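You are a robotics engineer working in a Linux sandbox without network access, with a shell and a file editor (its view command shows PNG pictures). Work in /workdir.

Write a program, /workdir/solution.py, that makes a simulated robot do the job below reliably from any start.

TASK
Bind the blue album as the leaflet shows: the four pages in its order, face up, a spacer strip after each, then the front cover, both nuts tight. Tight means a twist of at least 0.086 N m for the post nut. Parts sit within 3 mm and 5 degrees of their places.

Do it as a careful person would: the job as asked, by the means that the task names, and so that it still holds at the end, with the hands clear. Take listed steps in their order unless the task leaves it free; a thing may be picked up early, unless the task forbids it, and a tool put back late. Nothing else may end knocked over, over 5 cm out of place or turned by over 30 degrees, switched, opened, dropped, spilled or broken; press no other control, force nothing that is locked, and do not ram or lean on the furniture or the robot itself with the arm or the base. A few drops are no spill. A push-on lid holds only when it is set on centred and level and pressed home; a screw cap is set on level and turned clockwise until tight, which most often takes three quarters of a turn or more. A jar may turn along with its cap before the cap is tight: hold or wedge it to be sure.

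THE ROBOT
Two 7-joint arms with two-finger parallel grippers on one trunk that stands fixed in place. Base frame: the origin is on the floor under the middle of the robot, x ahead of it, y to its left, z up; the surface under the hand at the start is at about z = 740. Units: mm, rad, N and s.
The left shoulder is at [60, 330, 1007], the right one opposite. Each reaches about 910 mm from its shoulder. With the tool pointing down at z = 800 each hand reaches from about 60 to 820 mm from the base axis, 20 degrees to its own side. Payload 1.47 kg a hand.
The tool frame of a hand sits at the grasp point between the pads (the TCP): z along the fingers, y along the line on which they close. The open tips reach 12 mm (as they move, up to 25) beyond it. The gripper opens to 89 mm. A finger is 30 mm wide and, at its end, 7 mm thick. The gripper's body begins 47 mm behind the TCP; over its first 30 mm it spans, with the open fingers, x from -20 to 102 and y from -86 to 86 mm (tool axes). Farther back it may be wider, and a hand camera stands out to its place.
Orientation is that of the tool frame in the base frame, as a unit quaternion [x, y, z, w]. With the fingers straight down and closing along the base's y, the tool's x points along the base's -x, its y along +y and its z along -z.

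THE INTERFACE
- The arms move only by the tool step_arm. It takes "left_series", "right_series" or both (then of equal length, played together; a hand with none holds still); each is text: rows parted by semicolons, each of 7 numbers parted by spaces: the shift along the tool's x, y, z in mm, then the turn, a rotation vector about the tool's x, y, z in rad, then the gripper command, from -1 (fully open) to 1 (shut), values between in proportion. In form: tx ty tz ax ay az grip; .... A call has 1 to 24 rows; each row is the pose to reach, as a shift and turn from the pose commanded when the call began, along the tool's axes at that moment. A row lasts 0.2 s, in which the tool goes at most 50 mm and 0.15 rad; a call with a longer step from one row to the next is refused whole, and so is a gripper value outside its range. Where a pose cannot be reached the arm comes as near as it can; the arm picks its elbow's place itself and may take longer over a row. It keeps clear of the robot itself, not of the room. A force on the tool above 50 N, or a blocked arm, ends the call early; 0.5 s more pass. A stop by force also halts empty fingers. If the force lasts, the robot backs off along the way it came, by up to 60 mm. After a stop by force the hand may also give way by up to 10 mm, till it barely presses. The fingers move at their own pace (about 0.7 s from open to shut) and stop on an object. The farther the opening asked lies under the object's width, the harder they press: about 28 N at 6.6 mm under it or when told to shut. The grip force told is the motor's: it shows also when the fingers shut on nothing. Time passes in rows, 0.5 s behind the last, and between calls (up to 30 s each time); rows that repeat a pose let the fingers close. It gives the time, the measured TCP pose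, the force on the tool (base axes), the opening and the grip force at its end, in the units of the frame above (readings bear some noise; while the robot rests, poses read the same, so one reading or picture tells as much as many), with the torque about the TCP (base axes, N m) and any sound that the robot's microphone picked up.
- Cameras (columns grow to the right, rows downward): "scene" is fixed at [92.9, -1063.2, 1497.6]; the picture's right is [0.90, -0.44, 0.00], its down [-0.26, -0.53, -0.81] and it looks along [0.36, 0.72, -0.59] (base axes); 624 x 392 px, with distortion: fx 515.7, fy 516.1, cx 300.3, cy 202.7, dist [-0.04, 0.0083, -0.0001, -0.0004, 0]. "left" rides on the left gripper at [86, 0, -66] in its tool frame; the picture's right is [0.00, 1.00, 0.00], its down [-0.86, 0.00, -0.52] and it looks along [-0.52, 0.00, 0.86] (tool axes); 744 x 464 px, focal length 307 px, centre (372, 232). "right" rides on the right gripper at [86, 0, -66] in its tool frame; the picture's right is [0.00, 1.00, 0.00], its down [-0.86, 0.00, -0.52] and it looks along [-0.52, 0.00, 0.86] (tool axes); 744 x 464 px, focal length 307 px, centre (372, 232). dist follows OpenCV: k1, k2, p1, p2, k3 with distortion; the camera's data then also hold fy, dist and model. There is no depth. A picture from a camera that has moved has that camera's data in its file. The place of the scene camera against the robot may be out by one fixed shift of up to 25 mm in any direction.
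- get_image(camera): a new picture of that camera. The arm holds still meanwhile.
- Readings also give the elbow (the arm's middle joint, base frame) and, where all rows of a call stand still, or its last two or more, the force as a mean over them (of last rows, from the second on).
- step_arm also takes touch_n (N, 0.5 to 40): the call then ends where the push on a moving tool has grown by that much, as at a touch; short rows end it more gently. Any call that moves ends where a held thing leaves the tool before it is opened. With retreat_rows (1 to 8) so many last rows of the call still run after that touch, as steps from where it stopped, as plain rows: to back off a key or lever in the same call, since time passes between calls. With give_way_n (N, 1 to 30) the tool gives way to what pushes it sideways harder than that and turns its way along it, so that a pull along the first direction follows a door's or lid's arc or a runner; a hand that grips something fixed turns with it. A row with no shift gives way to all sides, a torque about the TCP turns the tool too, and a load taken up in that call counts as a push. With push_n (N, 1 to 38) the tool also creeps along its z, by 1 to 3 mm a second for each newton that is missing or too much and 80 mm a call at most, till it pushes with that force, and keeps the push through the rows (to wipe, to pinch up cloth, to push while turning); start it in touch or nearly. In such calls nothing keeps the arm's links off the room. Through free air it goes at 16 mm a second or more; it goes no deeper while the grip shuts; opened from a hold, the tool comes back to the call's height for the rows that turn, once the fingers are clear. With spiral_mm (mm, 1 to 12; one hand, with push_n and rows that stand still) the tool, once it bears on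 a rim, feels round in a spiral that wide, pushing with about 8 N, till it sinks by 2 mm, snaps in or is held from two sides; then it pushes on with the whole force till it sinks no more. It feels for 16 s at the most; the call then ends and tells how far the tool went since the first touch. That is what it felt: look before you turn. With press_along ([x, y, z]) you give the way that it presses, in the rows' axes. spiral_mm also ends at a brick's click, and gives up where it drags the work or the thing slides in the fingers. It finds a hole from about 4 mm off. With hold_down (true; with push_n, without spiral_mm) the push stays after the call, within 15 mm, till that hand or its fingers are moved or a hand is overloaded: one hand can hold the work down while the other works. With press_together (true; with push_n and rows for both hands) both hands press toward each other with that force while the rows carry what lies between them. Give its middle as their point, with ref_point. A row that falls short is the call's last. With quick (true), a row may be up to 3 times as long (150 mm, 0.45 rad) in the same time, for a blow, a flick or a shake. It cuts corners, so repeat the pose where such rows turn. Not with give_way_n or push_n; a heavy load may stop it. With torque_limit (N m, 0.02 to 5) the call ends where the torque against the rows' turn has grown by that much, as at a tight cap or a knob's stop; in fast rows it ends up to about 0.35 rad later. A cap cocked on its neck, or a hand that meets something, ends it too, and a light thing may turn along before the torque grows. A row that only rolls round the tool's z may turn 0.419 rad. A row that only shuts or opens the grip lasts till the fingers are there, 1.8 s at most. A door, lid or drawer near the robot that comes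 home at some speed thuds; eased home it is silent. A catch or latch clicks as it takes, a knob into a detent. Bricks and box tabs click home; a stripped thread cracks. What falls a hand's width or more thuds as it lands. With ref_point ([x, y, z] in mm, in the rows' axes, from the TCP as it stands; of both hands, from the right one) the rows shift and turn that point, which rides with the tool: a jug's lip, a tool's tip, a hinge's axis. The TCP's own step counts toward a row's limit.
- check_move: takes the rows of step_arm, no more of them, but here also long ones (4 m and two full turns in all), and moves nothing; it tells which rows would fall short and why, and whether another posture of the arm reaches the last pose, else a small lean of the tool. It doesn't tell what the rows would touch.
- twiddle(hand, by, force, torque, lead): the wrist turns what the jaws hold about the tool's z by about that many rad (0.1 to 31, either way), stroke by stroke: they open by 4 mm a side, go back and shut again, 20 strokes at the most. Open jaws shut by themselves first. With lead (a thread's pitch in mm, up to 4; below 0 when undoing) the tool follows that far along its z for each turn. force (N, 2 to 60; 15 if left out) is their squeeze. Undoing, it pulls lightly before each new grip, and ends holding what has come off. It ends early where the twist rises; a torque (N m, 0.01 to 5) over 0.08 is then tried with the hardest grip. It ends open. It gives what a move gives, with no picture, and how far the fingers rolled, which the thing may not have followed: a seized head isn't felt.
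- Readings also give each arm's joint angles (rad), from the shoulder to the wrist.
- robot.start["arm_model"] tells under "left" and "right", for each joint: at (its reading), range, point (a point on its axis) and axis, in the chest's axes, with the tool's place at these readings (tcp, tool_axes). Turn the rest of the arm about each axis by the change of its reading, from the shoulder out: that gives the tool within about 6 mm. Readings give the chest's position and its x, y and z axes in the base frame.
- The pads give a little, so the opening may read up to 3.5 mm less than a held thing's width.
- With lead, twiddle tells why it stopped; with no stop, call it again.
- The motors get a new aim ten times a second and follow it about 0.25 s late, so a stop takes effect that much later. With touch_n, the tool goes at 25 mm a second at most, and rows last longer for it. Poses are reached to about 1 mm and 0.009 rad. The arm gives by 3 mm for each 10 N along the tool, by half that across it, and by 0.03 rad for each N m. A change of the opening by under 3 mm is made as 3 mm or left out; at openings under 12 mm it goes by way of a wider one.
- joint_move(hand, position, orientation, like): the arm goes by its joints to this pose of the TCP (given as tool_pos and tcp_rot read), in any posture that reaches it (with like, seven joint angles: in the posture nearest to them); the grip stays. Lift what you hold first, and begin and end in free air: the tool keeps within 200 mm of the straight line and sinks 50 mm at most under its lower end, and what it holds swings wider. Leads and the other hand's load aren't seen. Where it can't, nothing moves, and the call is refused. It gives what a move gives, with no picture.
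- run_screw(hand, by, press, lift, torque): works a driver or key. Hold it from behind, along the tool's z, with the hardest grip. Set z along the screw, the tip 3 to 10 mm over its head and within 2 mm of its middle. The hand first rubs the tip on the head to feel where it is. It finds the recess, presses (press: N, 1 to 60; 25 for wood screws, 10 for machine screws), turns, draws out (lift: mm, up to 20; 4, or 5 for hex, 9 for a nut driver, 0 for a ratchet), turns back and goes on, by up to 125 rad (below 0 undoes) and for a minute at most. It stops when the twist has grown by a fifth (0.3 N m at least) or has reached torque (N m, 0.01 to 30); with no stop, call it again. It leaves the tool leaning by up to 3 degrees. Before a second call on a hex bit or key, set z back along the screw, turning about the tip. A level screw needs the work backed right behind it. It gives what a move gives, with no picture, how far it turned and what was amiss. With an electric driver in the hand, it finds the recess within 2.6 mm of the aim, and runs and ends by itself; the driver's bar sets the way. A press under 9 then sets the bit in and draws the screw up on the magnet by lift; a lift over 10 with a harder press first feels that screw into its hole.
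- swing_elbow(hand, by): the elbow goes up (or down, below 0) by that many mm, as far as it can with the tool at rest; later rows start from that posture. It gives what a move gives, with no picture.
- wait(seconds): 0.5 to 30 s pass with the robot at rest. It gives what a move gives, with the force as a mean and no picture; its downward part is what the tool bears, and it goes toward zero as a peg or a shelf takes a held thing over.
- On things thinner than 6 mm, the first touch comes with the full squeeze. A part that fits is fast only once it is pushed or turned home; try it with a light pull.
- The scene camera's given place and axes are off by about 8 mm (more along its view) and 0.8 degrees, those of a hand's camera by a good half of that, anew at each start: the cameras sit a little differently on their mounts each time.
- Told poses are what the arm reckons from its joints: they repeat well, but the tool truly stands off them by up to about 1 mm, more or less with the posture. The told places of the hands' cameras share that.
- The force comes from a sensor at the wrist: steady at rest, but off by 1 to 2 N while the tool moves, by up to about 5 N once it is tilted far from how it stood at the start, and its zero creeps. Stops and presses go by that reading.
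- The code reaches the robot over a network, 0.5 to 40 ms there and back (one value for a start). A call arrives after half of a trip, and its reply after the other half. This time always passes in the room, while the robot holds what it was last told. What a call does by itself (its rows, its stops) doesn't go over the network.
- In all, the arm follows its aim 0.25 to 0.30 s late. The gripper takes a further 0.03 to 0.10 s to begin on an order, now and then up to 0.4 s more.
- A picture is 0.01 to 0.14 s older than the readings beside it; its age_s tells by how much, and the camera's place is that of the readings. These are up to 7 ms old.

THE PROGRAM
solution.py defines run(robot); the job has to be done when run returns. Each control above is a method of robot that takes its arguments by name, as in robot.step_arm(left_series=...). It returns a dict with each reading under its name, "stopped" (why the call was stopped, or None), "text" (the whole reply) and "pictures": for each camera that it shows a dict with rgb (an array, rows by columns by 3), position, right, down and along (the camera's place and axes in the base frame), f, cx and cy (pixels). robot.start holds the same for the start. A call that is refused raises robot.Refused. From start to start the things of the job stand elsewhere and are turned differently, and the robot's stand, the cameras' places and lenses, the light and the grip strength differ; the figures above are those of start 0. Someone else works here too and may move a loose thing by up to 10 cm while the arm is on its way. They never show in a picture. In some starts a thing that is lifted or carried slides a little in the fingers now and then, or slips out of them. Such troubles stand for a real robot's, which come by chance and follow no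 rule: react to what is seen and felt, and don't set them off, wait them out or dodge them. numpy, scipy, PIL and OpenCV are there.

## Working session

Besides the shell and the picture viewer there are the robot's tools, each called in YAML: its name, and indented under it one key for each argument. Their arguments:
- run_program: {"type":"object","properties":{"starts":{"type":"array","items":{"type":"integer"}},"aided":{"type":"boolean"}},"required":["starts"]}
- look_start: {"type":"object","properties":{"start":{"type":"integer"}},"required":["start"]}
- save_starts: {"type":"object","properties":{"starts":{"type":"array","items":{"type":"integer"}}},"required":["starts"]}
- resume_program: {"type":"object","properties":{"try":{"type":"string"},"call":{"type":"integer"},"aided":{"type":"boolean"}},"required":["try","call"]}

Start 0 reads:
t: 0.0
left_tool_pos: [431.5, 167.4, 1020.3]
left_tcp_rot: [0.0, 1.0, 0.0, 0.0]
left_contact_force: [0.0, 0.0, 0.0]
left_ft_torque: [0.0, 0.0, 0.0]
left_grip_width: 88.8
left_grip_force: 0.0
left_joint angles: [0.686, -0.253, -0.246, 2.143, -0.065, 1.244, -2.674]
left_elbow: [49.0, 355.0, 1303.0]
right_tool_pos: [554.5, -238.3, 1001.9]
right_tcp_rot: [-0.001, 1.0, 0.001, 0.0]
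right_contact_force: [0.0, 0.0, 0.0]
right_ft_torque: [0.0, 0.0, 0.0]
right_grip_width: 88.8
right_grip_force: 0.0
right_joint angles: [-1.08, 0.609, 1.581, 1.798, -0.621, 1.391, -2.512]
right_elbow: [184.9, -453.0, 1248.0]
chest position: [-0.0, -0.0, 1007.0]
chest axes: [[1.0, 0.0004, 0.0], [-0.0004, 1.0, 0.0], [0.0, 0.0, 1.0]]
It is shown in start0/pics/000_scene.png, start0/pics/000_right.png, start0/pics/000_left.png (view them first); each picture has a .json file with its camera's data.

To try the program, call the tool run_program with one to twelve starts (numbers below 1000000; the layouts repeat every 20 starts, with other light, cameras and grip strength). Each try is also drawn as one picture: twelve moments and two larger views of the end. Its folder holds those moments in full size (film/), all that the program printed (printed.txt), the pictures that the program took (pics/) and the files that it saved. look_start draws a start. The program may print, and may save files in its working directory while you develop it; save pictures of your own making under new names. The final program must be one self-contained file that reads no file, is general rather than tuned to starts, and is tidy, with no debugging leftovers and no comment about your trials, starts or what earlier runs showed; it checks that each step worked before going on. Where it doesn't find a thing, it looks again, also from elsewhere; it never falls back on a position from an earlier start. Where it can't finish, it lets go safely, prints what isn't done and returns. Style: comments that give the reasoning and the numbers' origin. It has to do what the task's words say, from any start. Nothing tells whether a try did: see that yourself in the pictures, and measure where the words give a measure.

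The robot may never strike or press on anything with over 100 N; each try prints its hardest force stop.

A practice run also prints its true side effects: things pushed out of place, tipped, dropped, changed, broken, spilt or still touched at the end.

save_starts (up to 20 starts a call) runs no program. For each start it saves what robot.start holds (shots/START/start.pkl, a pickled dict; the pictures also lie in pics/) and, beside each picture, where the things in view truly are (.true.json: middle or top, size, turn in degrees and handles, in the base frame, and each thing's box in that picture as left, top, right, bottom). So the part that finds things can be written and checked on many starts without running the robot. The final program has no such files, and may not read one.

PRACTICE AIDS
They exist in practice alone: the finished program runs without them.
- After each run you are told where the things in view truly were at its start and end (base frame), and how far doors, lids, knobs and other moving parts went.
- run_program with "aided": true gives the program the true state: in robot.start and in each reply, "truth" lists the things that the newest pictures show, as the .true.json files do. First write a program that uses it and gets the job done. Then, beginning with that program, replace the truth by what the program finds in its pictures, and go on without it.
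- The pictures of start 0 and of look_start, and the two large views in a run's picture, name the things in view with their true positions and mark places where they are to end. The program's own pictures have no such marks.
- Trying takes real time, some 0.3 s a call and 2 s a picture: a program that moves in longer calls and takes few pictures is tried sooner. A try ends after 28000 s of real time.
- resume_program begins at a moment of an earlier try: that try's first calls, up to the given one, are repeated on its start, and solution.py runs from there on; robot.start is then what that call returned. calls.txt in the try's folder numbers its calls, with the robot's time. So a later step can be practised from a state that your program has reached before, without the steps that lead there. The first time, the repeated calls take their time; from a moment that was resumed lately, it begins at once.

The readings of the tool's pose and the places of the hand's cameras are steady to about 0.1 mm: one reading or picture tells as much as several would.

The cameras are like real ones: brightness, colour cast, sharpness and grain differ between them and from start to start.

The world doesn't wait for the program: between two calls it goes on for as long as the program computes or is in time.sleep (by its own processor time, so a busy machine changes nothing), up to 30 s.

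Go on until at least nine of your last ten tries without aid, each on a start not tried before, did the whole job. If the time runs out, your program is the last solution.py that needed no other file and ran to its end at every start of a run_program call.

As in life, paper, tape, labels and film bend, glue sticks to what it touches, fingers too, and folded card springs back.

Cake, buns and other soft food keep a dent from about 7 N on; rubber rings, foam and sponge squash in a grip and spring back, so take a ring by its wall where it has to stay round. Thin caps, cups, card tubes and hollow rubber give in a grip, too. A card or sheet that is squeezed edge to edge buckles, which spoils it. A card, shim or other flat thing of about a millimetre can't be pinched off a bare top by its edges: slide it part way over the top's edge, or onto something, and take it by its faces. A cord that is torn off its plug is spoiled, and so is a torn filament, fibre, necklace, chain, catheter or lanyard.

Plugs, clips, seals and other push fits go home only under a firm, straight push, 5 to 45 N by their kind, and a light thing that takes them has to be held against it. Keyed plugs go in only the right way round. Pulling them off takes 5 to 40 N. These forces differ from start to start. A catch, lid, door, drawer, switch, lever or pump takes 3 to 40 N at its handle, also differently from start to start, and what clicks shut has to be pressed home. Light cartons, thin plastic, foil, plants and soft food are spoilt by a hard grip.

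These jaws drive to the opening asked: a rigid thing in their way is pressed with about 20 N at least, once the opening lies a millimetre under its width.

```bash
cd /workdir; ls -laR . | head -50; for f in start0/pics/*.json; do echo $f; cat $f; echo; done; nproc; free -g; python3 -c "import cv2,scipy,numpy;print(cv2.__version__,scipy.__version__,numpy.__version__)"
```

```text
.:
total 16
drwxr-xr-x  4 agent agent 4096 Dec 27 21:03 .
drwxr-xr-x 22 root  root  4096 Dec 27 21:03 ..
drwxr-xr-x  2 agent agent 4096 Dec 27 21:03 pics
drwxr-xr-x  3 agent agent 4096 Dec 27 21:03 start0

./pics:
total 8
drwxr-xr-x 2 agent agent 4096 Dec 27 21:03 .
drwxr-xr-x 4 agent agent 4096 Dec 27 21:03 ..

./start0:
total 12
drwxr-xr-x 3 agent agent 4096 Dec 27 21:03 .
drwxr-xr-x 4 agent agent 4096 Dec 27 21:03 ..
drwxr-xr-x 2 agent agent 4096 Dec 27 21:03 pics

./start0/pics:
total 1372
drwxr-xr-x 2 agent agent   4096 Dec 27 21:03 .
drwxr-xr-x 3 agent agent   4096 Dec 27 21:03 ..
-rw-r--r-- 1 agent agent    194 Jan  1  1970 000_left.json
-rw-r--r-- 1 agent agent 487522 Jan  1  1970 000_left.png
-rw-r--r-- 1 agent agent    192 Jan  1  1970 000_right.json
-rw-r--r-- 1 agent agent 496890 Jan  1  1970 000_right.png
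-rw-r--r-- 1 agent agent    274 Jan  1  1970 000_scene.json
-rw-r--r-- 1 agent agent 390867 Jan  1  1970 000_scene.png
start0/pics/000_left.json
{"position": [345.0, 168.1, 1086.4], "right": [0.0007, 1.0, -0.0007], "down": [0.8559, -0.0003, 0.5171], "along": [0.5171, -0.001, -0.8559], "f": 307.1, "cx": 372.0, "cy": 232.0, "age_s": 0.115}
start0/pics/000_right.json
{"position": [468.4, -238.9, 1067.7], "right": [-0.0022, 1.0, 0.0002], "down": [0.8559, 0.0019, 0.517], "along": [0.517, 0.0013, -0.8559], "f": 307.1, "cx": 372.0, "cy": 232.0, "age_s": 0.108}
start0/pics/000_scene.json
{"position": [92.9, -1063.2, 1497.6], "right": [0.8975, -0.441, 0.0], "down": [-0.2609, -0.5311, -0.8062], "along": [0.3555, 0.7236, -0.5917], "f": 515.7, "cx": 300.3, "cy": 202.7, "fy": 516.1, "dist": [-0.04, 0.0083, -0.0001, -0.0004, 0], "model": "radial", "age_s": 0.105}
2
               total        used        free      shared  buff/cache   available
Mem:               3           0           3           0           0           3
Swap:              0           0           0
4.12.0 1.16.1 2.3.5
```

View /workdir/start0/pics/000_scene.png

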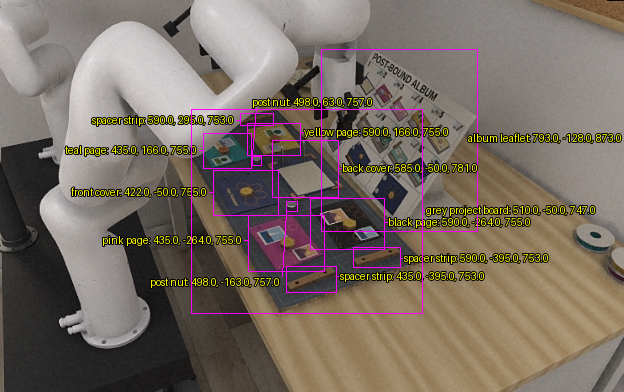

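View /workdir/start0/pics/000_right.png

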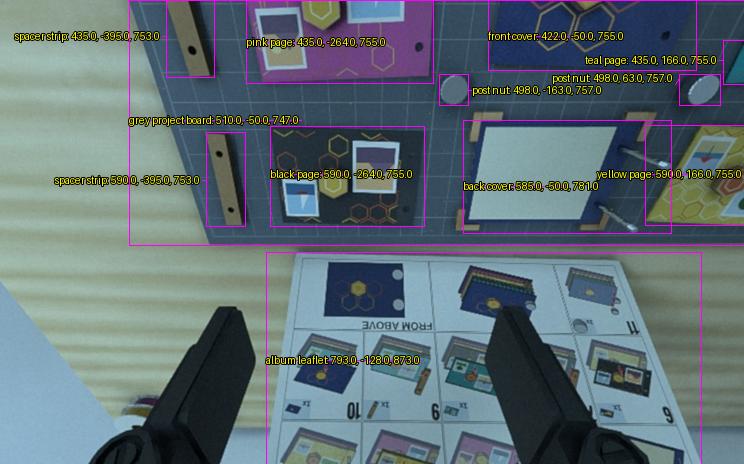

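View /workdir/start0/pics/000_left.png

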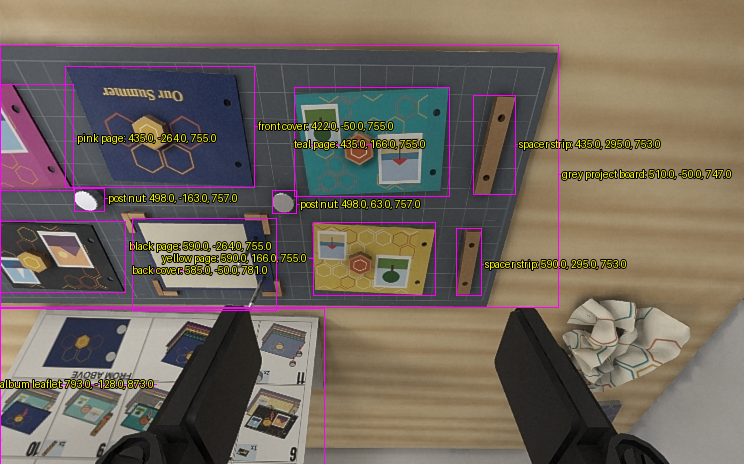

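save_starts:
  starts: [0,1,2,3,4,5,6,7,8,9,10,11,12,13,14,15,16,17,18,19]

```text
shots/0: start.pkl, pics/000_scene.true.json, pics/000_right.true.json, pics/000_left.true.json
shots/1: start.pkl, pics/000_scene.true.json, pics/000_right.true.json, pics/000_left.true.json
shots/2: start.pkl, pics/000_scene.true.json, pics/000_right.true.json, pics/000_left.true.json
shots/3: start.pkl, pics/000_scene.true.json, pics/000_right.true.json, pics/000_left.true.json
shots/4: start.pkl, pics/000_scene.true.json, pics/000_right.true.json, pics/000_left.true.json
shots/5: start.pkl, pics/000_scene.true.json, pics/000_right.true.json, pics/000_left.true.json
shots/6: start.pkl, pics/000_scene.true.json, pics/000_right.true.json, pics/000_left.true.json
shots/7: start.pkl, pics/000_scene.true.json, pics/000_right.true.json, pics/000_left.true.json
shots/8: start.pkl, pics/000_scene.true.json, pics/000_right.true.json, pics/000_left.true.json
shots/9: start.pkl, pics/000_scene.true.json, pics/000_right.true.json, pics/000_left.true.json
shots/10: start.pkl, pics/000_scene.true.json, pics/000_right.true.json, pics/000_left.true.json
shots/11: start.pkl, pics/000_scene.true.json, pics/000_right.true.json, pics/000_left.true.json
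shots/12: start.pkl, pics/000_scene.true.json, pics/000_right.true.json, pics/000_left.true.json
shots/13: start.pkl, pics/000_scene.true.json, pics/000_right.true.json, pics/000_left.true.json
shots/14: start.pkl, pics/000_scene.true.json, pics/000_right.true.json, pics/000_left.true.json
shots/15: start.pkl, pics/000_scene.true.json, pics/000_right.true.json, pics/000_left.true.json
shots/16: start.pkl, pics/000_scene.true.json, pics/000_right.true.json, pics/000_left.true.json
shots/17: start.pkl, pics/000_scene.true.json, pics/000_right.true.json, pics/000_left.true.json
shots/18: start.pkl, pics/000_scene.true.json, pics/000_right.true.json, pics/000_left.true.json
shots/19: start.pkl, pics/000_scene.true.json, pics/000_right.true.json, pics/000_left.true.json
```

```bash
cd /workdir; ls -R shots/0; cat shots/0/pics/000_scene.true.json; echo; python3 -c "
import pickle
s=pickle.load(open('shots/0/start.pkl','rb'))
for k,v in s.items():
    if k=='pictures':
        for c,p in v.items(): print(c,{a:(b if a!='rgb' else b.shape) for a,b in p.items()})
    else: print(k,repr(v))
"
```

```text
shots/0:
pics
start.pkl

shots/0/pics:
000_left.json
000_left.png
000_left.true.json
000_right.json
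000_right.png
000_right.true.json
000_scene.json
000_scene.png
000_scene.true.json
{"time_s": 0.0, "things": [{"name": "pink page", "centre": [435.0, -264.0, 755.0], "size": [154.0, 110.0, 12.0], "yaw": -88.0, "tilt": 0, "foot_top_z": [749.0, 761.0], "box": [248, 215, 324, 271]}, {"name": "spacer strip", "centre": [435.0, -395.0, 753.0], "size": [18.0, 104.0, 9.0], "yaw": -87.0, "tilt": 0, "foot_top_z": [749.0, 758.0], "box": [286, 266, 336, 292]}, {"name": "yellow page", "centre": [590.0, 166.0, 755.0], "size": [154.0, 110.0, 12.0], "yaw": -93.0, "tilt": 0, "foot_top_z": [749.0, 761.0], "box": [247, 123, 300, 155]}, {"name": "spacer strip", "centre": [435.0, 295.0, 753.0], "size": [18.0, 104.0, 9.0], "yaw": -92.0, "tilt": 0, "foot_top_z": [749.0, 758.0]}, {"name": "black page", "centre": [590.0, -264.0, 755.0], "size": [154.0, 110.0, 12.0], "yaw": -92.0, "tilt": 0, "foot_top_z": [749.0, 761.0], "box": [310, 198, 384, 249]}, {"name": "spacer strip", "centre": [590.0, -395.0, 753.0], "size": [18.0, 104.0, 9.0], "yaw": -93.0, "tilt": 0, "foot_top_z": [749.0, 758.0], "box": [353, 247, 400, 267]}, {"name": "teal page", "centre": [435.0, 166.0, 755.0], "size": [154.0, 110.0, 12.0], "yaw": -87.0, "tilt": 0, "foot_top_z": [749.0, 761.0], "box": [203, 133, 251, 168]}, {"name": "spacer strip", "centre": [590.0, 295.0, 753.0], "size": [18.0, 104.0, 9.0], "yaw": -88.0, "tilt": 0, "foot_top_z": [749.0, 758.0], "box": [240, 113, 273, 125]}, {"name": "front cover", "centre": [422.0, -50.0, 755.0], "size": [160.0, 116.0, 13.0], "yaw": -92.0, "tilt": 0, "foot_top_z": [749.0, 762.0], "box": [213, 170, 278, 215]}, {"name": "post nut", "centre": [498.0, -163.0, 757.0], "size": [24.0, 23.0, 16.0], "yaw": -90.0, "tilt": 0, "foot_top_z": [749.0, 765.0], "box": [286, 201, 297, 211]}, {"name":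 "post nut", "centre": [498.0, 63.0, 757.0], "size": [24.0, 23.0, 16.0], "yaw": -90.0, "tilt": 0, "foot_top_z": [749.0, 765.0], "box": [252, 156, 261, 165]}, {"name": "album leaflet", "centre": [793.0, -128.0, 873.0], "size": [420.0, 193.0, 265.0], "yaw": -92.0, "tilt": 0, "foot_top_z": [740.0, 1005.0], "box": [321, 49, 477, 231]}, {"name": "back cover", "centre": [585.0, -50.0, 781.0], "size": [160.0, 116.0, 64.0], "yaw": -90.0, "tilt": 0, "foot_top_z": [749.0, 813.0], "box": [272, 140, 338, 197]}, {"name": "grey project board", "centre": [510.0, -50.0, 747.0], "size": [780.0, 330.0, 15.0], "yaw": -90.0, "tilt": 0, "foot_top_z": [740.0, 755.0], "box": [191, 109, 422, 313]}]}
stopped None
text 't: 0.0\nleft_tool_pos: [431.5, 167.4, 1020.3]\nleft_tcp_rot: [0.0, 1.0, 0.0, 0.0]\nleft_contact_force: [0.0, 0.0, 0.0]\nleft_ft_torque: [0.0, 0.0, 0.0]\nleft_grip_width: 88.8\nleft_grip_force: 0.0\nleft_joint angles: [0.686, -0.253, -0.246, 2.143, -0.065, 1.244, -2.674]\nleft_elbow: [49.0, 355.0, 1303.0]\nright_tool_pos: [554.5, -238.3, 1001.9]\nright_tcp_rot: [-0.001, 1.0, 0.001, 0.0]\nright_contact_force: [0.0, 0.0, 0.0]\nright_ft_torque: [0.0, 0.0, 0.0]\nright_grip_width: 88.8\nright_grip_force: 0.0\nright_joint angles: [-1.08, 0.609, 1.581, 1.798, -0.621, 1.391, -2.512]\nright_elbow: [184.9, -453.0, 1248.0]\nchest position: [-0.0, -0.0, 1007.0]\nchest axes: [[1.0, 0.0004, 0.0], [-0.0004, 1.0, 0.0], [0.0, 0.0, 1.0]]'
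t 0.0
left_tool_pos [431.5, 167.4, 1020.3]
left_tcp_rot [0.0, 1.0, 0.0, 0.0]
left_contact_force [0.0, 0.0, 0.0]
left_ft_torque [0.0, 0.0, 0.0]
left_grip_width 88.8
left_grip_force 0.0
left_joint angles [0.686, -0.253, -0.246, 2.143, -0.065, 1.244, -2.674]
left_elbow [49.0, 355.0, 1303.0]
right_tool_pos [554.5, -238.3, 1001.9]
right_tcp_rot [-0.001, 1.0, 0.001, 0.0]
right_contact_force [0.0, 0.0, 0.0]
right_ft_torque [0.0, 0.0, 0.0]
right_grip_width 88.8
right_grip_force 0.0
right_joint angles [-1.08, 0.609, 1.581, 1.798, -0.621, 1.391, -2.512]
right_elbow [184.9, -453.0, 1248.0]
chest position [-0.0, -0.0, 1007.0]
chest axes [[1.0, 0.0004, 0.0], [-0.0004, 1.0, 0.0], [0.0, 0.0, 1.0]]
scene {'position': array([   92.9, -1063.2,  1497.6]), 'right': array([ 0.8975, -0.441 ,  0.    ]), 'down': array([-0.2609, -0.5311, -0.8062]), 'along': array([ 0.3555,  0.7236, -0.5917]), 'f': 515.7, 'cx': 300.3, 'cy': 202.7, 'fy': 516.1, 'dist': array([-0.04  ,  0.0083, -0.0001, -0.0004,  0.    ]), 'model': 'radial', 'age_s': 0.105, 'rgb': (392, 624, 3)}
right {'position': array([ 468.4, -238.9, 1067.7]), 'right': array([-2.2e-03,  1.0e+00,  2.0e-04]), 'down': array([0.8559, 0.0019, 0.517 ]), 'along': array([ 0.517 ,  0.0013, -0.8559]), 'f': 307.1, 'cx': 372.0, 'cy': 232.0, 'age_s': 0.108, 'rgb': (464, 744, 3)}
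left {'position': array([ 345. ,  168.1, 1086.4]), 'right': array([ 7.e-04,  1.e+00, -7.e-04]), 'down': array([ 8.559e-01, -3.000e-04,  5.171e-01]), 'along': array([ 0.5171, -0.001 , -0.8559]), 'f': 307.1, 'cx': 372.0, 'cy': 232.0, 'age_s': 0.115, 'rgb': (464, 744, 3)}
arm_model {'left': {'at': [0.68626, -0.25255, -0.24592, 2.14274, -0.0644, 1.2439, -2.67367], 'range': [[-3.05433, 3.05433], [-2.02458, 2.05949], [-3.05433, 3.05433], [-0.05236, 3.15905], [-3.05433, 3.05433], [-1.65806, 3.10669], [-3.05433, 3.05433]], 'point': [[60.0, 330.0, 0.0], [60.0, 330.0, 0.0], [3.3, 376.4, 283.7], [49.6, 355.0, 296.4], [363.4, 201.8, 260.0], [363.4, 201.8, 260.0], [431.3, 167.5, 163.1]], 'axis': [[0.0, 0.0, -1.0], [0.6337, 0.7736, 0.0], [0.1934, -0.1584, -0.9683], [0.4323, 0.8997, -0.0608], [-0.8452, 0.4278, 0.3203], [0.4516, 0.8922, 0.0002], [-0.0008, 0.0002, 1.0]], 'slides': [False, False, False, False, False, False, False], 'tcp': [431.4, 167.4, 13.3], 'tool_axes': [[-1.0, 0.0007, -0.0008], [0.0007, 1.0, -0.0002], [0.0008, -0.0002, -1.0]]}, 'right': {'at': [-1.07966, 0.60999, 1.58197, 1.79734, -0.62099, 1.39068, -2.51223], 'range': [[-3.05433, 3.05433], [-2.02458, 2.05949], [-3.05433, 3.05433], [-0.05236, 3.15905], [-3.05433, 3.05433], [-1.65806, 3.10669], [-3.05433, 3.05433]], 'point': [[60.0, -330.0, 0.0], [60.0, -330.0, 0.0], [139.2, -478.0, 240.2], [185.2, -452.8, 240.5], [492.9, -283.6, 241.6], [492.9, -283.6, 241.6], [554.4, -238.7, 144.7]], 'axis': [[0.0, 0.0, 1.0], [0.8818, 0.4717, 0.0], [0.2702, -0.5051, 0.8197], [-0.3964, 0.7175, 0.5728], [0.7943, 0.5809, -0.1779], [-0.5903, 0.8072, 0.0003], [0.0007, 0.0009, -1.0]], 'slides': [False, False, False, False, False, False, False], 'tcp': [554.5, -238.5, -5.1], 'tool_axes': [[-1.0, -0.0021, -0.0007], [-0.0021, 1.0, 0.0009], [0.0007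, 0.0009, -1.0]]}}
```

```bash
cd /workdir; cat > mont.py <<'E'
import sys,cv2,numpy as np
def mont(files,out,cols,scale=1):
    ims=[cv2.imread(f) for f in files]
    ims=[cv2.resize(i,None,fx=scale,fy=scale,interpolation=cv2.INTER_CUBIC if scale>1 else cv2.INTER_AREA) for i in ims]
    h=max(i.shape[0] for i in ims);w=max(i.shape[1] for i in ims)
    rows=(len(ims)+cols-1)//cols
    M=np.zeros((rows*h,cols*w,3),np.uint8)
    for k,i in enumerate(ims):
        M[(k//cols)*h:(k//cols)*h+i.shape[0],(k%cols)*w:(k%cols)*w+i.shape[1]]=i
    cv2.imwrite(out,M)
if __name__=='__main__':
    mont(sys.argv[4:],sys.argv[1],int(sys.argv[2]),float(sys.argv[3]))
E
mkdir -p v; python3 mont.py v/a.png 3 1 $(for i in 0 1 2 3 4 5 6 7 8; do echo shots/$i/pics/000_scene.png; done); python3 mont.py v/b.png 3 1 $(for i in 9 10 11 12 13 14 15 16 17 18 19; do echo shots/$i/pics/000_scene.png; done)
```

```text
(no output)
```

View /workdir/v/a.png

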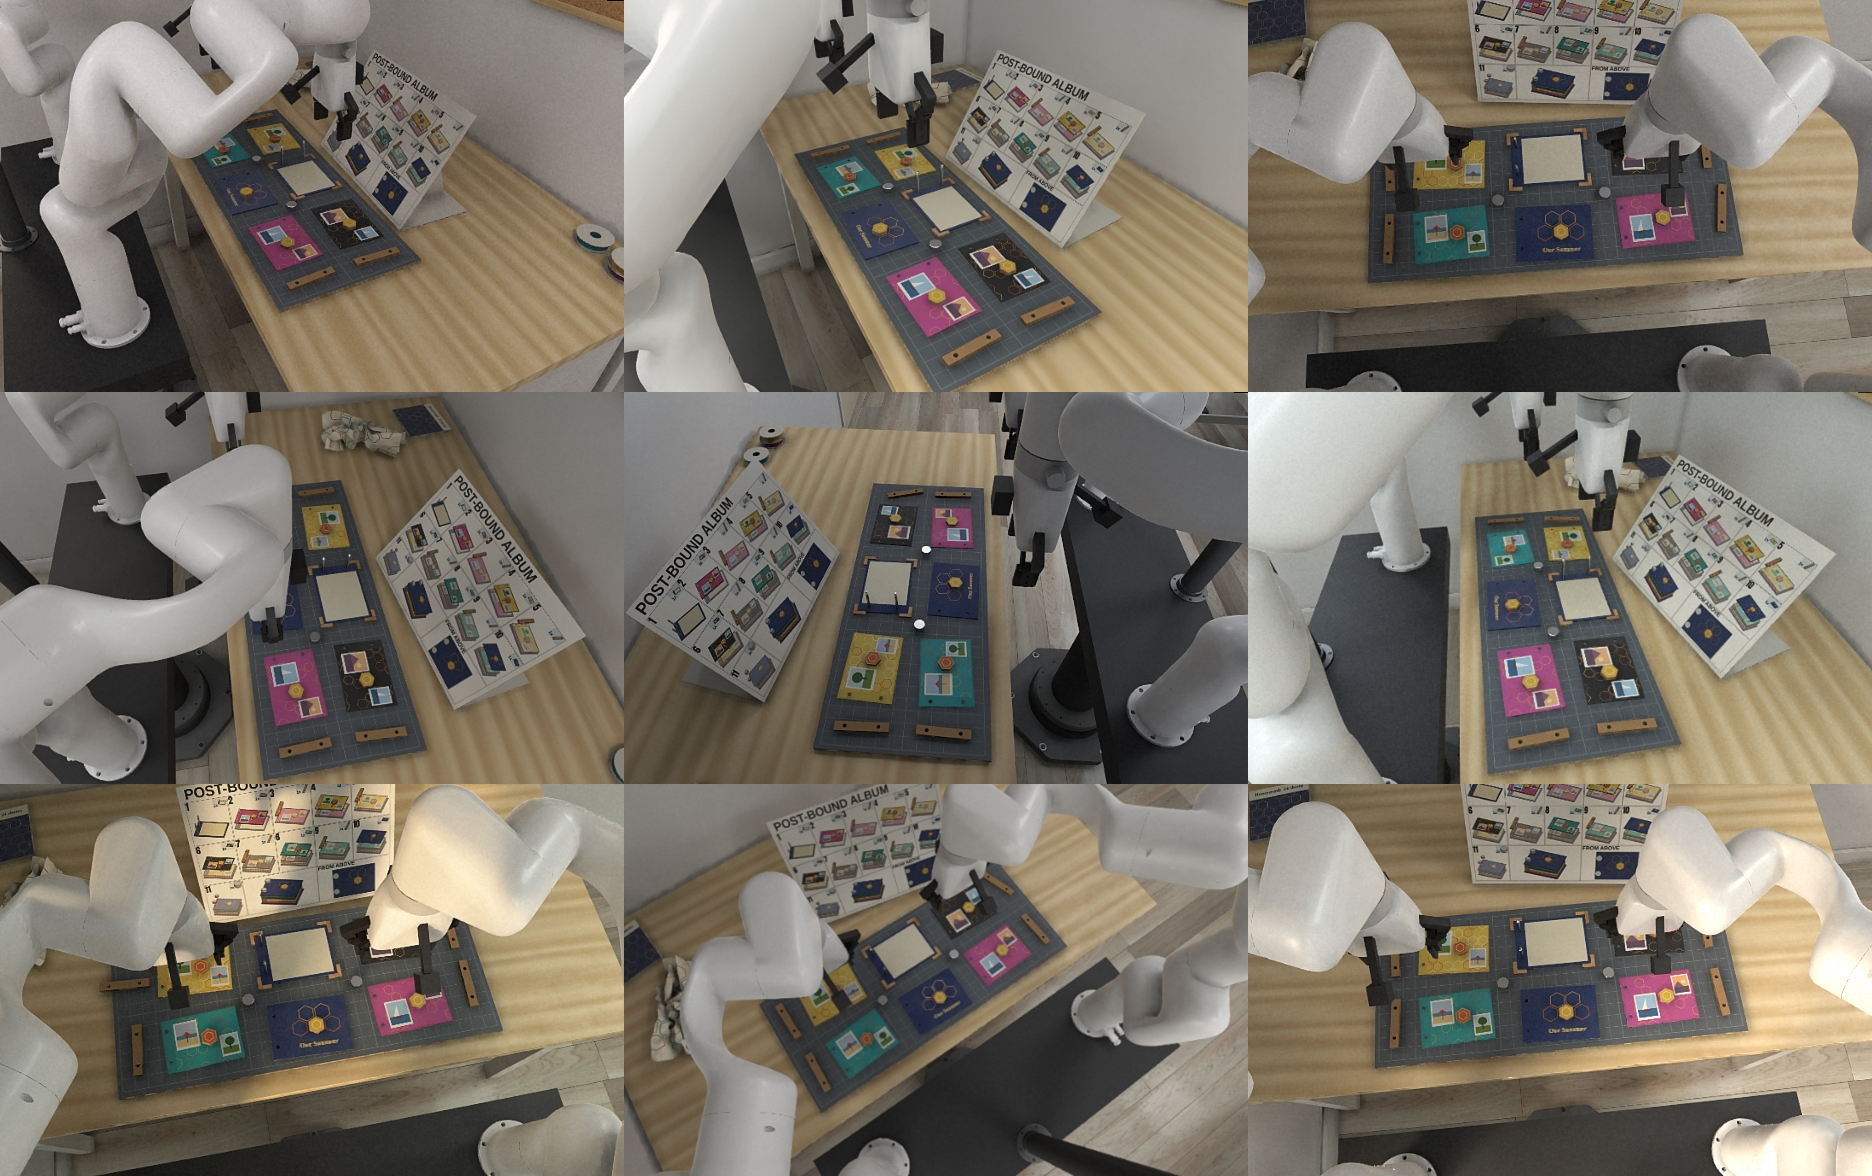

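View /workdir/v/b.png

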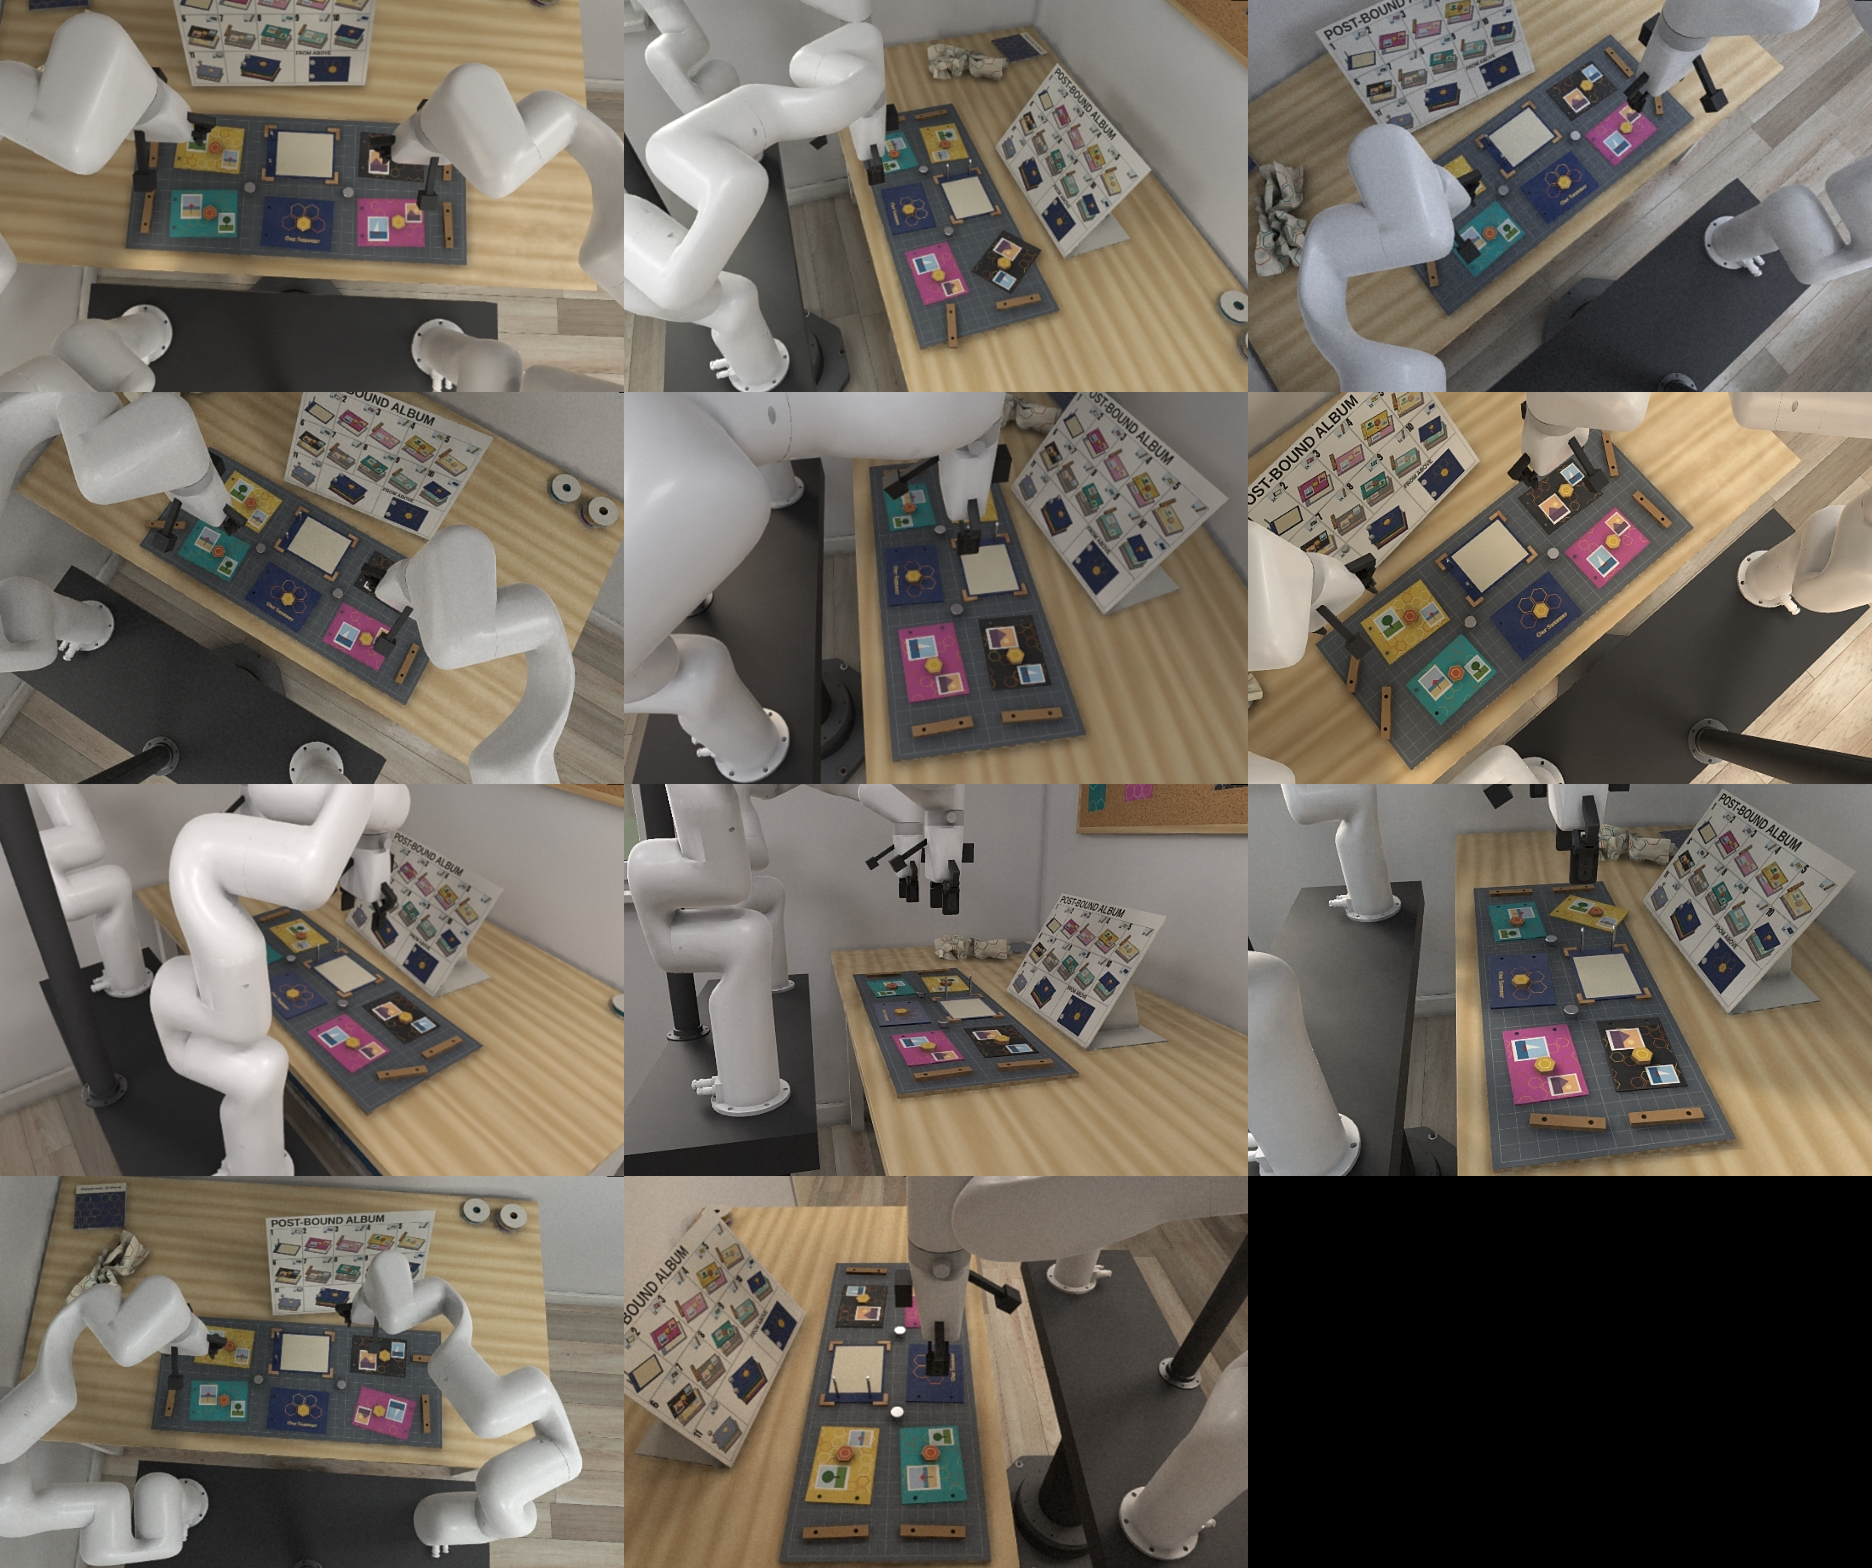

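```bash
cd /workdir; cat > tab.py <<'E'
import json,pickle,numpy as np,sys
for s in range(20):
    T={}
    things=[]
    for c in ['scene','left','right']:
        for t in json.load(open(f'shots/{s}/pics/000_{c}.true.json'))['things']:
            k=(t['name'],tuple(t['centre']))
            T[k]=t
    st=pickle.load(open(f'shots/{s}/start.pkl','rb'))
    b=[t for t in T.values() if 'board' in t['name']][0]
    a=np.radians(b['yaw']+90);R=np.array([[np.cos(a),np.sin(a)],[-np.sin(a),np.cos(a)]])
    print(s,'board',b['centre'],b['yaw'],b['foot_top_z'],'L',st['left_tool_pos'],'R',st['right_tool_pos'],'chest',st['chest position'], st['pictures']['left']['f'])
    o=[]
    for t in sorted(T.values(),key=lambda t:t['name']):
        if t is b: continue
        p=R@(np.array(t['centre'][:2])-b['centre'][:2])
        o.append('%s(%d,%d,%d%s)'%(t['name'][:5],p[0],p[1],(t['yaw']-b['yaw']+180)%360-180, ' T%d'%t['tilt'] if t['tilt'] else ''))
    print('   ',' '.join(o))
E
python3 tab.py
```

```text
0 board [510.0, -50.0, 747.0] -90.0 [740.0, 755.0] L [431.5, 167.4, 1020.3] R [554.5, -238.3, 1001.9] chest [-0.0, -0.0, 1007.0] 307.1
    album(283,-78,-2) back (75,0,0) black(80,-214,-2) front(-88,0,-2) pink (-75,-214,2) post (-12,-113,0) post (-12,113,0) space(-75,-345,3) space(-75,345,-2) space(80,-345,-3) space(80,345,2) teal (-75,216,3) yello(80,216,-3)
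1 board [510.0, -50.0, 747.0] -90.0 [740.0, 755.0] L [429.4, 172.5, 1045.3] R [407.4, -219.7, 1076.5] chest [-0.0, 0.2, 1007.2] 307.1
    back (75,0,0) black(80,-214,-2) front(-88,0,-2) pink (-75,-214,2) post (-12,-113,0) post (-12,113,0) space(-75,-345,3) space(-75,345,-2) space(80,-345,-3) space(80,345,2) teal (-75,216,3) yello(80,216,-3)
2 board [460.0, -50.0, 747.0] -90.0 [740.0, 755.0] L [439.8, 144.1, 1061.9] R [419.7, -194.7, 1066.0] chest [-0.0, 0.0, 1006.9] 307.1
    album(304,-69,-6) back (75,0,0) black(80,-214,-2) front(-88,0,-2) pink (-75,-214,2) post (-12,-113,0) post (-12,113,0) space(-62,-358,170) space(-75,345,-2) space(80,-345,-3) space(80,345,2) teal (-75,216,3) yello(80,216,-3)
3 board [510.0, -50.0, 747.0] -90.0 [740.0, 755.0] L [378.2, 101.7, 1083.0] R [397.5, -237.0, 1046.4] chest [0.1, 0.1, 1007.2] 307.1
    back (75,0,0) black(80,-214,-2) front(-88,0,-2) pink (-75,-214,2) post (-12,-113,0) post (-12,113,0) space(-75,-345,3) space(-75,345,-2) space(80,-345,-3) space(80,345,2) teal (-75,216,3) yello(80,216,-3)
4 board [560.0, 50.0, 747.0] -90.0 [740.0, 755.0] L [392.2, 245.6, 1091.4] R [382.1, -85.8, 1067.0] chest [-0.1, 0.1, 1007.0] 307.1
    back (75,0,0) black(80,-214,-2) front(-88,0,-2) pink (-75,-214,2) post (-12,-113,0) post (-12,113,0) space(-75,-345,3) space(-75,345,-2) space(64,-342,-163) space(80,345,2) teal (-75,216,3) yello(80,216,-3)
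5 board [410.0, 100.0, 747.0] -90.0 [740.0, 755.0] L [387.7, 253.7, 1056.1] R [462.6, -19.8, 1058.6] chest [0.0, 0.1, 1006.9] 307.1
    album(335,-44,15) back (75,0,0) black(80,-214,-2) front(-88,0,-2) pink (-75,-214,2) post (-12,-113,0) post (-12,113,0) space(-75,-345,3) space(-75,345,-2) space(80,-345,-3) space(89,329,169) teal (-75,216,3) yello(80,216,-3)
6 board [460.0, 0.0, 747.0] -90.0 [740.0, 755.0] L [423.4, 186.9, 1049.5] R [375.0, -115.8, 1091.5] chest [-0.0, -0.0, 1007.0] 307.1
    album(283,-34,2) back (75,0,0) black(80,-214,-2) front(-88,0,-2) pink (-75,-214,2) post (-12,-113,0) post (-12,113,0) space(-54,-346,177) space(-75,345,-2) space(80,-345,-3) space(68,362,86) teal (-75,216,3) yello(80,216,-3)
7 board [410.0, 0.0, 747.0] -90.0 [740.0, 755.0] L [423.9, 185.6, 1059.4] R [445.3, -126.7, 1010.0] chest [-0.0, 0.1, 1006.8] 307.1
    album(327,-72,-11) back (75,0,0) black(80,-214,-2) front(-88,0,-2) pink (-75,-214,2) post (-12,-113,0) post (-12,113,0) space(-75,-345,3) space(-75,345,-2) space(97,-343,18) space(80,345,2) teal (-75,216,3) yello(80,216,-3)
8 board [460.0, 0.0, 747.0] -90.0 [740.0, 755.0] L [401.3, 231.1, 1092.5] R [440.0, -142.7, 986.4] chest [-0.0, 0.1, 1007.1] 307.1
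    album(318,-51,-6) back (75,0,0) black(80,-214,-2) front(-88,0,-2) pink (-75,-214,2) post (-12,-113,0) post (-12,113,0) space(-75,-345,3) space(-75,345,-2) space(80,-345,-3) space(80,345,2) teal (-75,216,3) yello(80,216,-3)
9 board [410.0, 0.0, 747.0] -90.0 [740.0, 755.0] L [414.3, 206.1, 1091.5] R [419.0, -195.1, 1017.9] chest [-0.0, 0.1, 1006.9] 307.1
    album(342,68,3) back (75,0,0) black(80,-214,-2) front(-88,0,-2) pink (-75,-214,2) post (-12,-113,0) post (-12,113,0) space(-75,-345,3) space(-75,345,-2) space(80,-345,-3) space(80,345,2) teal (-75,216,3) yello(80,216,-3)
10 board [560.0, 0.0, 747.0] -90.0 [740.0, 755.0] L [412.8, 209.4, 1020.1] R [366.2, -138.7, 1077.9] chest [0.1, 0.1, 1007.0] 307.1
    back (75,0,0) black(100,-229,-52) front(-88,0,-2) pink (-75,-214,2) post (-12,-113,0) post (-12,113,0) space(-84,-359,-105) space(-55,345,-173) space(80,-345,-3) space(80,345,2) teal (-75,216,3) yello(80,216,-3)
11 board [510.0, -100.0, 747.0] -90.0 [740.0, 755.0] L [439.8, 144.4, 1033.7] R [379.2, -264.8, 1087.8] chest [-0.2, 0.0, 1007.1] 307.1
    back (75,0,0) black(80,-214,-2) front(-88,0,-2) pink (-75,-214,2) post (-12,-113,0) post (-12,113,0) space(-59,-354,144) space(-45,351,-25) space(80,-345,-3) space(80,345,2) teal (-75,216,3) yello(80,216,-3)
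12 board [460.0, -50.0, 747.0] -90.0 [740.0, 755.0] L [379.4, 97.4, 1090.2] R [416.5, -267.7, 1080.0] chest [-0.0, -0.2, 1006.8] 307.1
    back (75,0,0) black(80,-214,-2) front(-88,0,-2) pink (-75,-214,2) post (-12,-113,0) post (-12,113,0) space(-75,-345,3) space(-84,362,118) space(79,-336,-175) space(80,345,2) teal (-75,216,3) yello(80,216,-3)
13 board [460.0, 0.0, 747.0] -90.0 [740.0, 755.0] L [410.9, 213.9, 1027.6] R [438.3, -149.0, 1034.9] chest [0.1, 0.1, 1007.1] 307.1
    album(331,71,13) back (75,0,0) black(80,-214,-2) front(-88,0,-2) pink (-75,-214,2) post (-12,-113,0) post (-12,113,0) space(-75,-345,3) space(-75,345,-2) space(80,-345,-3) space(80,345,2) teal (-75,216,3) yello(80,216,-3)
14 board [410.0, 100.0, 747.0] -90.0 [740.0, 755.0] L [483.0, 338.1, 1043.8] R [458.3, -59.2, 1026.3] chest [0.1, 0.2, 1006.9] 307.1
    album(328,89,9) back (75,0,0) black(80,-214,-2) front(-88,0,-2) pink (-75,-214,2) post (-12,-113,0) post (-12,113,0) space(-75,-345,3) space(-44,358,142) space(81,-362,-31) space(73,352,-46) teal (-75,216,3) yello(80,216,-3)
15 board [460.0, 50.0, 747.0] -90.0 [740.0, 755.0] L [405.1, 223.1, 1058.7] R [451.1, -103.0, 1019.4] chest [-0.0, -0.3, 1007.1] 307.1
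    album(320,-5,-7) back (75,0,0) black(80,-214,-2) front(-88,0,-2) pink (-75,-214,2) post (-12,-113,0) post (-12,113,0) space(-43,-352,156) space(-75,345,-2) space(80,-345,-3) space(80,345,2) teal (-75,216,3) yello(80,216,-3)
16 board [460.0, 0.0, 747.0] -90.0 [740.0, 755.0] L [429.8, 171.4, 1008.2] R [438.0, -150.9, 1023.5] chest [0.1, 0.2, 1006.9] 307.1
    album(331,-77,1) back (75,0,0) black(80,-214,-2) front(-88,0,-2) pink (-75,-214,2) post (-12,-113,0) post (-12,113,0) space(-75,-345,3) space(-75,345,-2) space(80,-345,-3) space(80,345,2) teal (-75,216,3) yello(80,216,-3)
17 board [460.0, 0.0, 747.0] -90.0 [740.0, 755.0] L [431.6, 246.8, 1038.5] R [427.8, -176.9, 1069.9] chest [-0.1, 0.0, 1007.0] 307.1
    back (75,0,0) black(80,-214,-2) front(-88,0,-2) pink (-75,-214,2) post (-12,-113,0) post (-12,113,0) space(-58,-335,167) space(-75,345,-2) space(80,-345,-3) space(80,345,2) teal (-75,216,3) yello(96,231,54)
18 board [410.0, 50.0, 747.0] -90.0 [740.0, 755.0] L [367.3, 281.9, 1091.9] R [498.6, -105.6, 983.5] chest [0.0, 0.0, 1007.0] 307.1
    album(305,-107,7) back (75,0,0) black(80,-214,-2) front(-88,0,-2) pink (-80,-232,167) post (-12,-113,0) post (-12,113,0) space(-75,-345,3) space(-75,345,-2) space(78,-359,-91) space(82,363,-81) teal (-75,216,3) yello(80,216,-3)
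19 board [510.0, 0.0, 747.0] -90.0 [740.0, 755.0] L [430.9, 168.2, 1001.4] R [427.4, -177.4, 1009.1] chest [-0.1, 0.1, 1007.0] 307.1
    back (75,0,0) black(80,-214,-2) front(-88,0,-2) pink (-75,-214,2) post (-12,-113,0) post (-12,113,0) space(-75,-345,3) space(-75,345,-2) space(80,-345,-3) space(80,345,2) teal (-75,216,3) yello(80,216,-3)
```

```bash
cd /workdir; python3 mont.py v/a.png 2 1.25 shots/10/pics/000_left.png shots/10/pics/000_right.png shots/14/pics/000_left.png shots/14/pics/000_right.png shots/6/pics/000_left.png shots/6/pics/000_right.png; cat shots/0/pics/000_left.true.json | head -c 1500
```

```text
{"time_s": 0.0, "things": [{"name": "pink page", "centre": [435.0, -264.0, 755.0], "size": [154.0, 110.0, 12.0], "yaw": -88.0, "tilt": 0, "foot_top_z": [749.0, 761.0], "box": [0, 84, 73, 190]}, {"name": "spacer strip", "centre": [435.0, -395.0, 753.0], "size": [18.0, 104.0, 9.0], "yaw": -87.0, "tilt": 0, "foot_top_z": [749.0, 758.0]}, {"name": "yellow page", "centre": [590.0, 166.0, 755.0], "size": [154.0, 110.0, 12.0], "yaw": -93.0, "tilt": 0, "foot_top_z": [749.0, 761.0], "box": [313, 222, 435, 295]}, {"name": "spacer strip", "centre": [435.0, 295.0, 753.0], "size": [18.0, 104.0, 9.0], "yaw": -92.0, "tilt": 0, "foot_top_z": [749.0, 758.0], "box": [473, 95, 515, 194]}, {"name": "black page", "centre": [590.0, -264.0, 755.0], "size": [154.0, 110.0, 12.0], "yaw": -92.0, "tilt": 0, "foot_top_z": [749.0, 761.0], "box": [0, 221, 125, 292]}, {"name": "spacer strip", "centre": [590.0, -395.0, 753.0], "size": [18.0, 104.0, 9.0], "yaw": -93.0, "tilt": 0, "foot_top_z": [749.0, 758.0]}, {"name": "teal page", "centre": [435.0, 166.0, 755.0], "size": [154.0, 110.0, 12.0], "yaw": -87.0, "tilt": 0, "foot_top_z": [749.0, 761.0], "box": [294, 87, 449, 196]}, {"name": "spacer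 strip", "centre": [590.0, 295.0, 753.0], "size": [18.0, 104.0, 9.0], "yaw": -88.0, "tilt": 0, "foot_top_z": [749.0, 758.0], "box": [456, 228, 481, 295]}, {"name": "front cover", "centre": [422.0, -50.0, 755.0], "size": [160.0, 116.0, 13.0], "yaw": -92.0, "tilt": 0, "foot_top_z": [749.0, 762.0], "box": [65, 66, 254, 187]}
```

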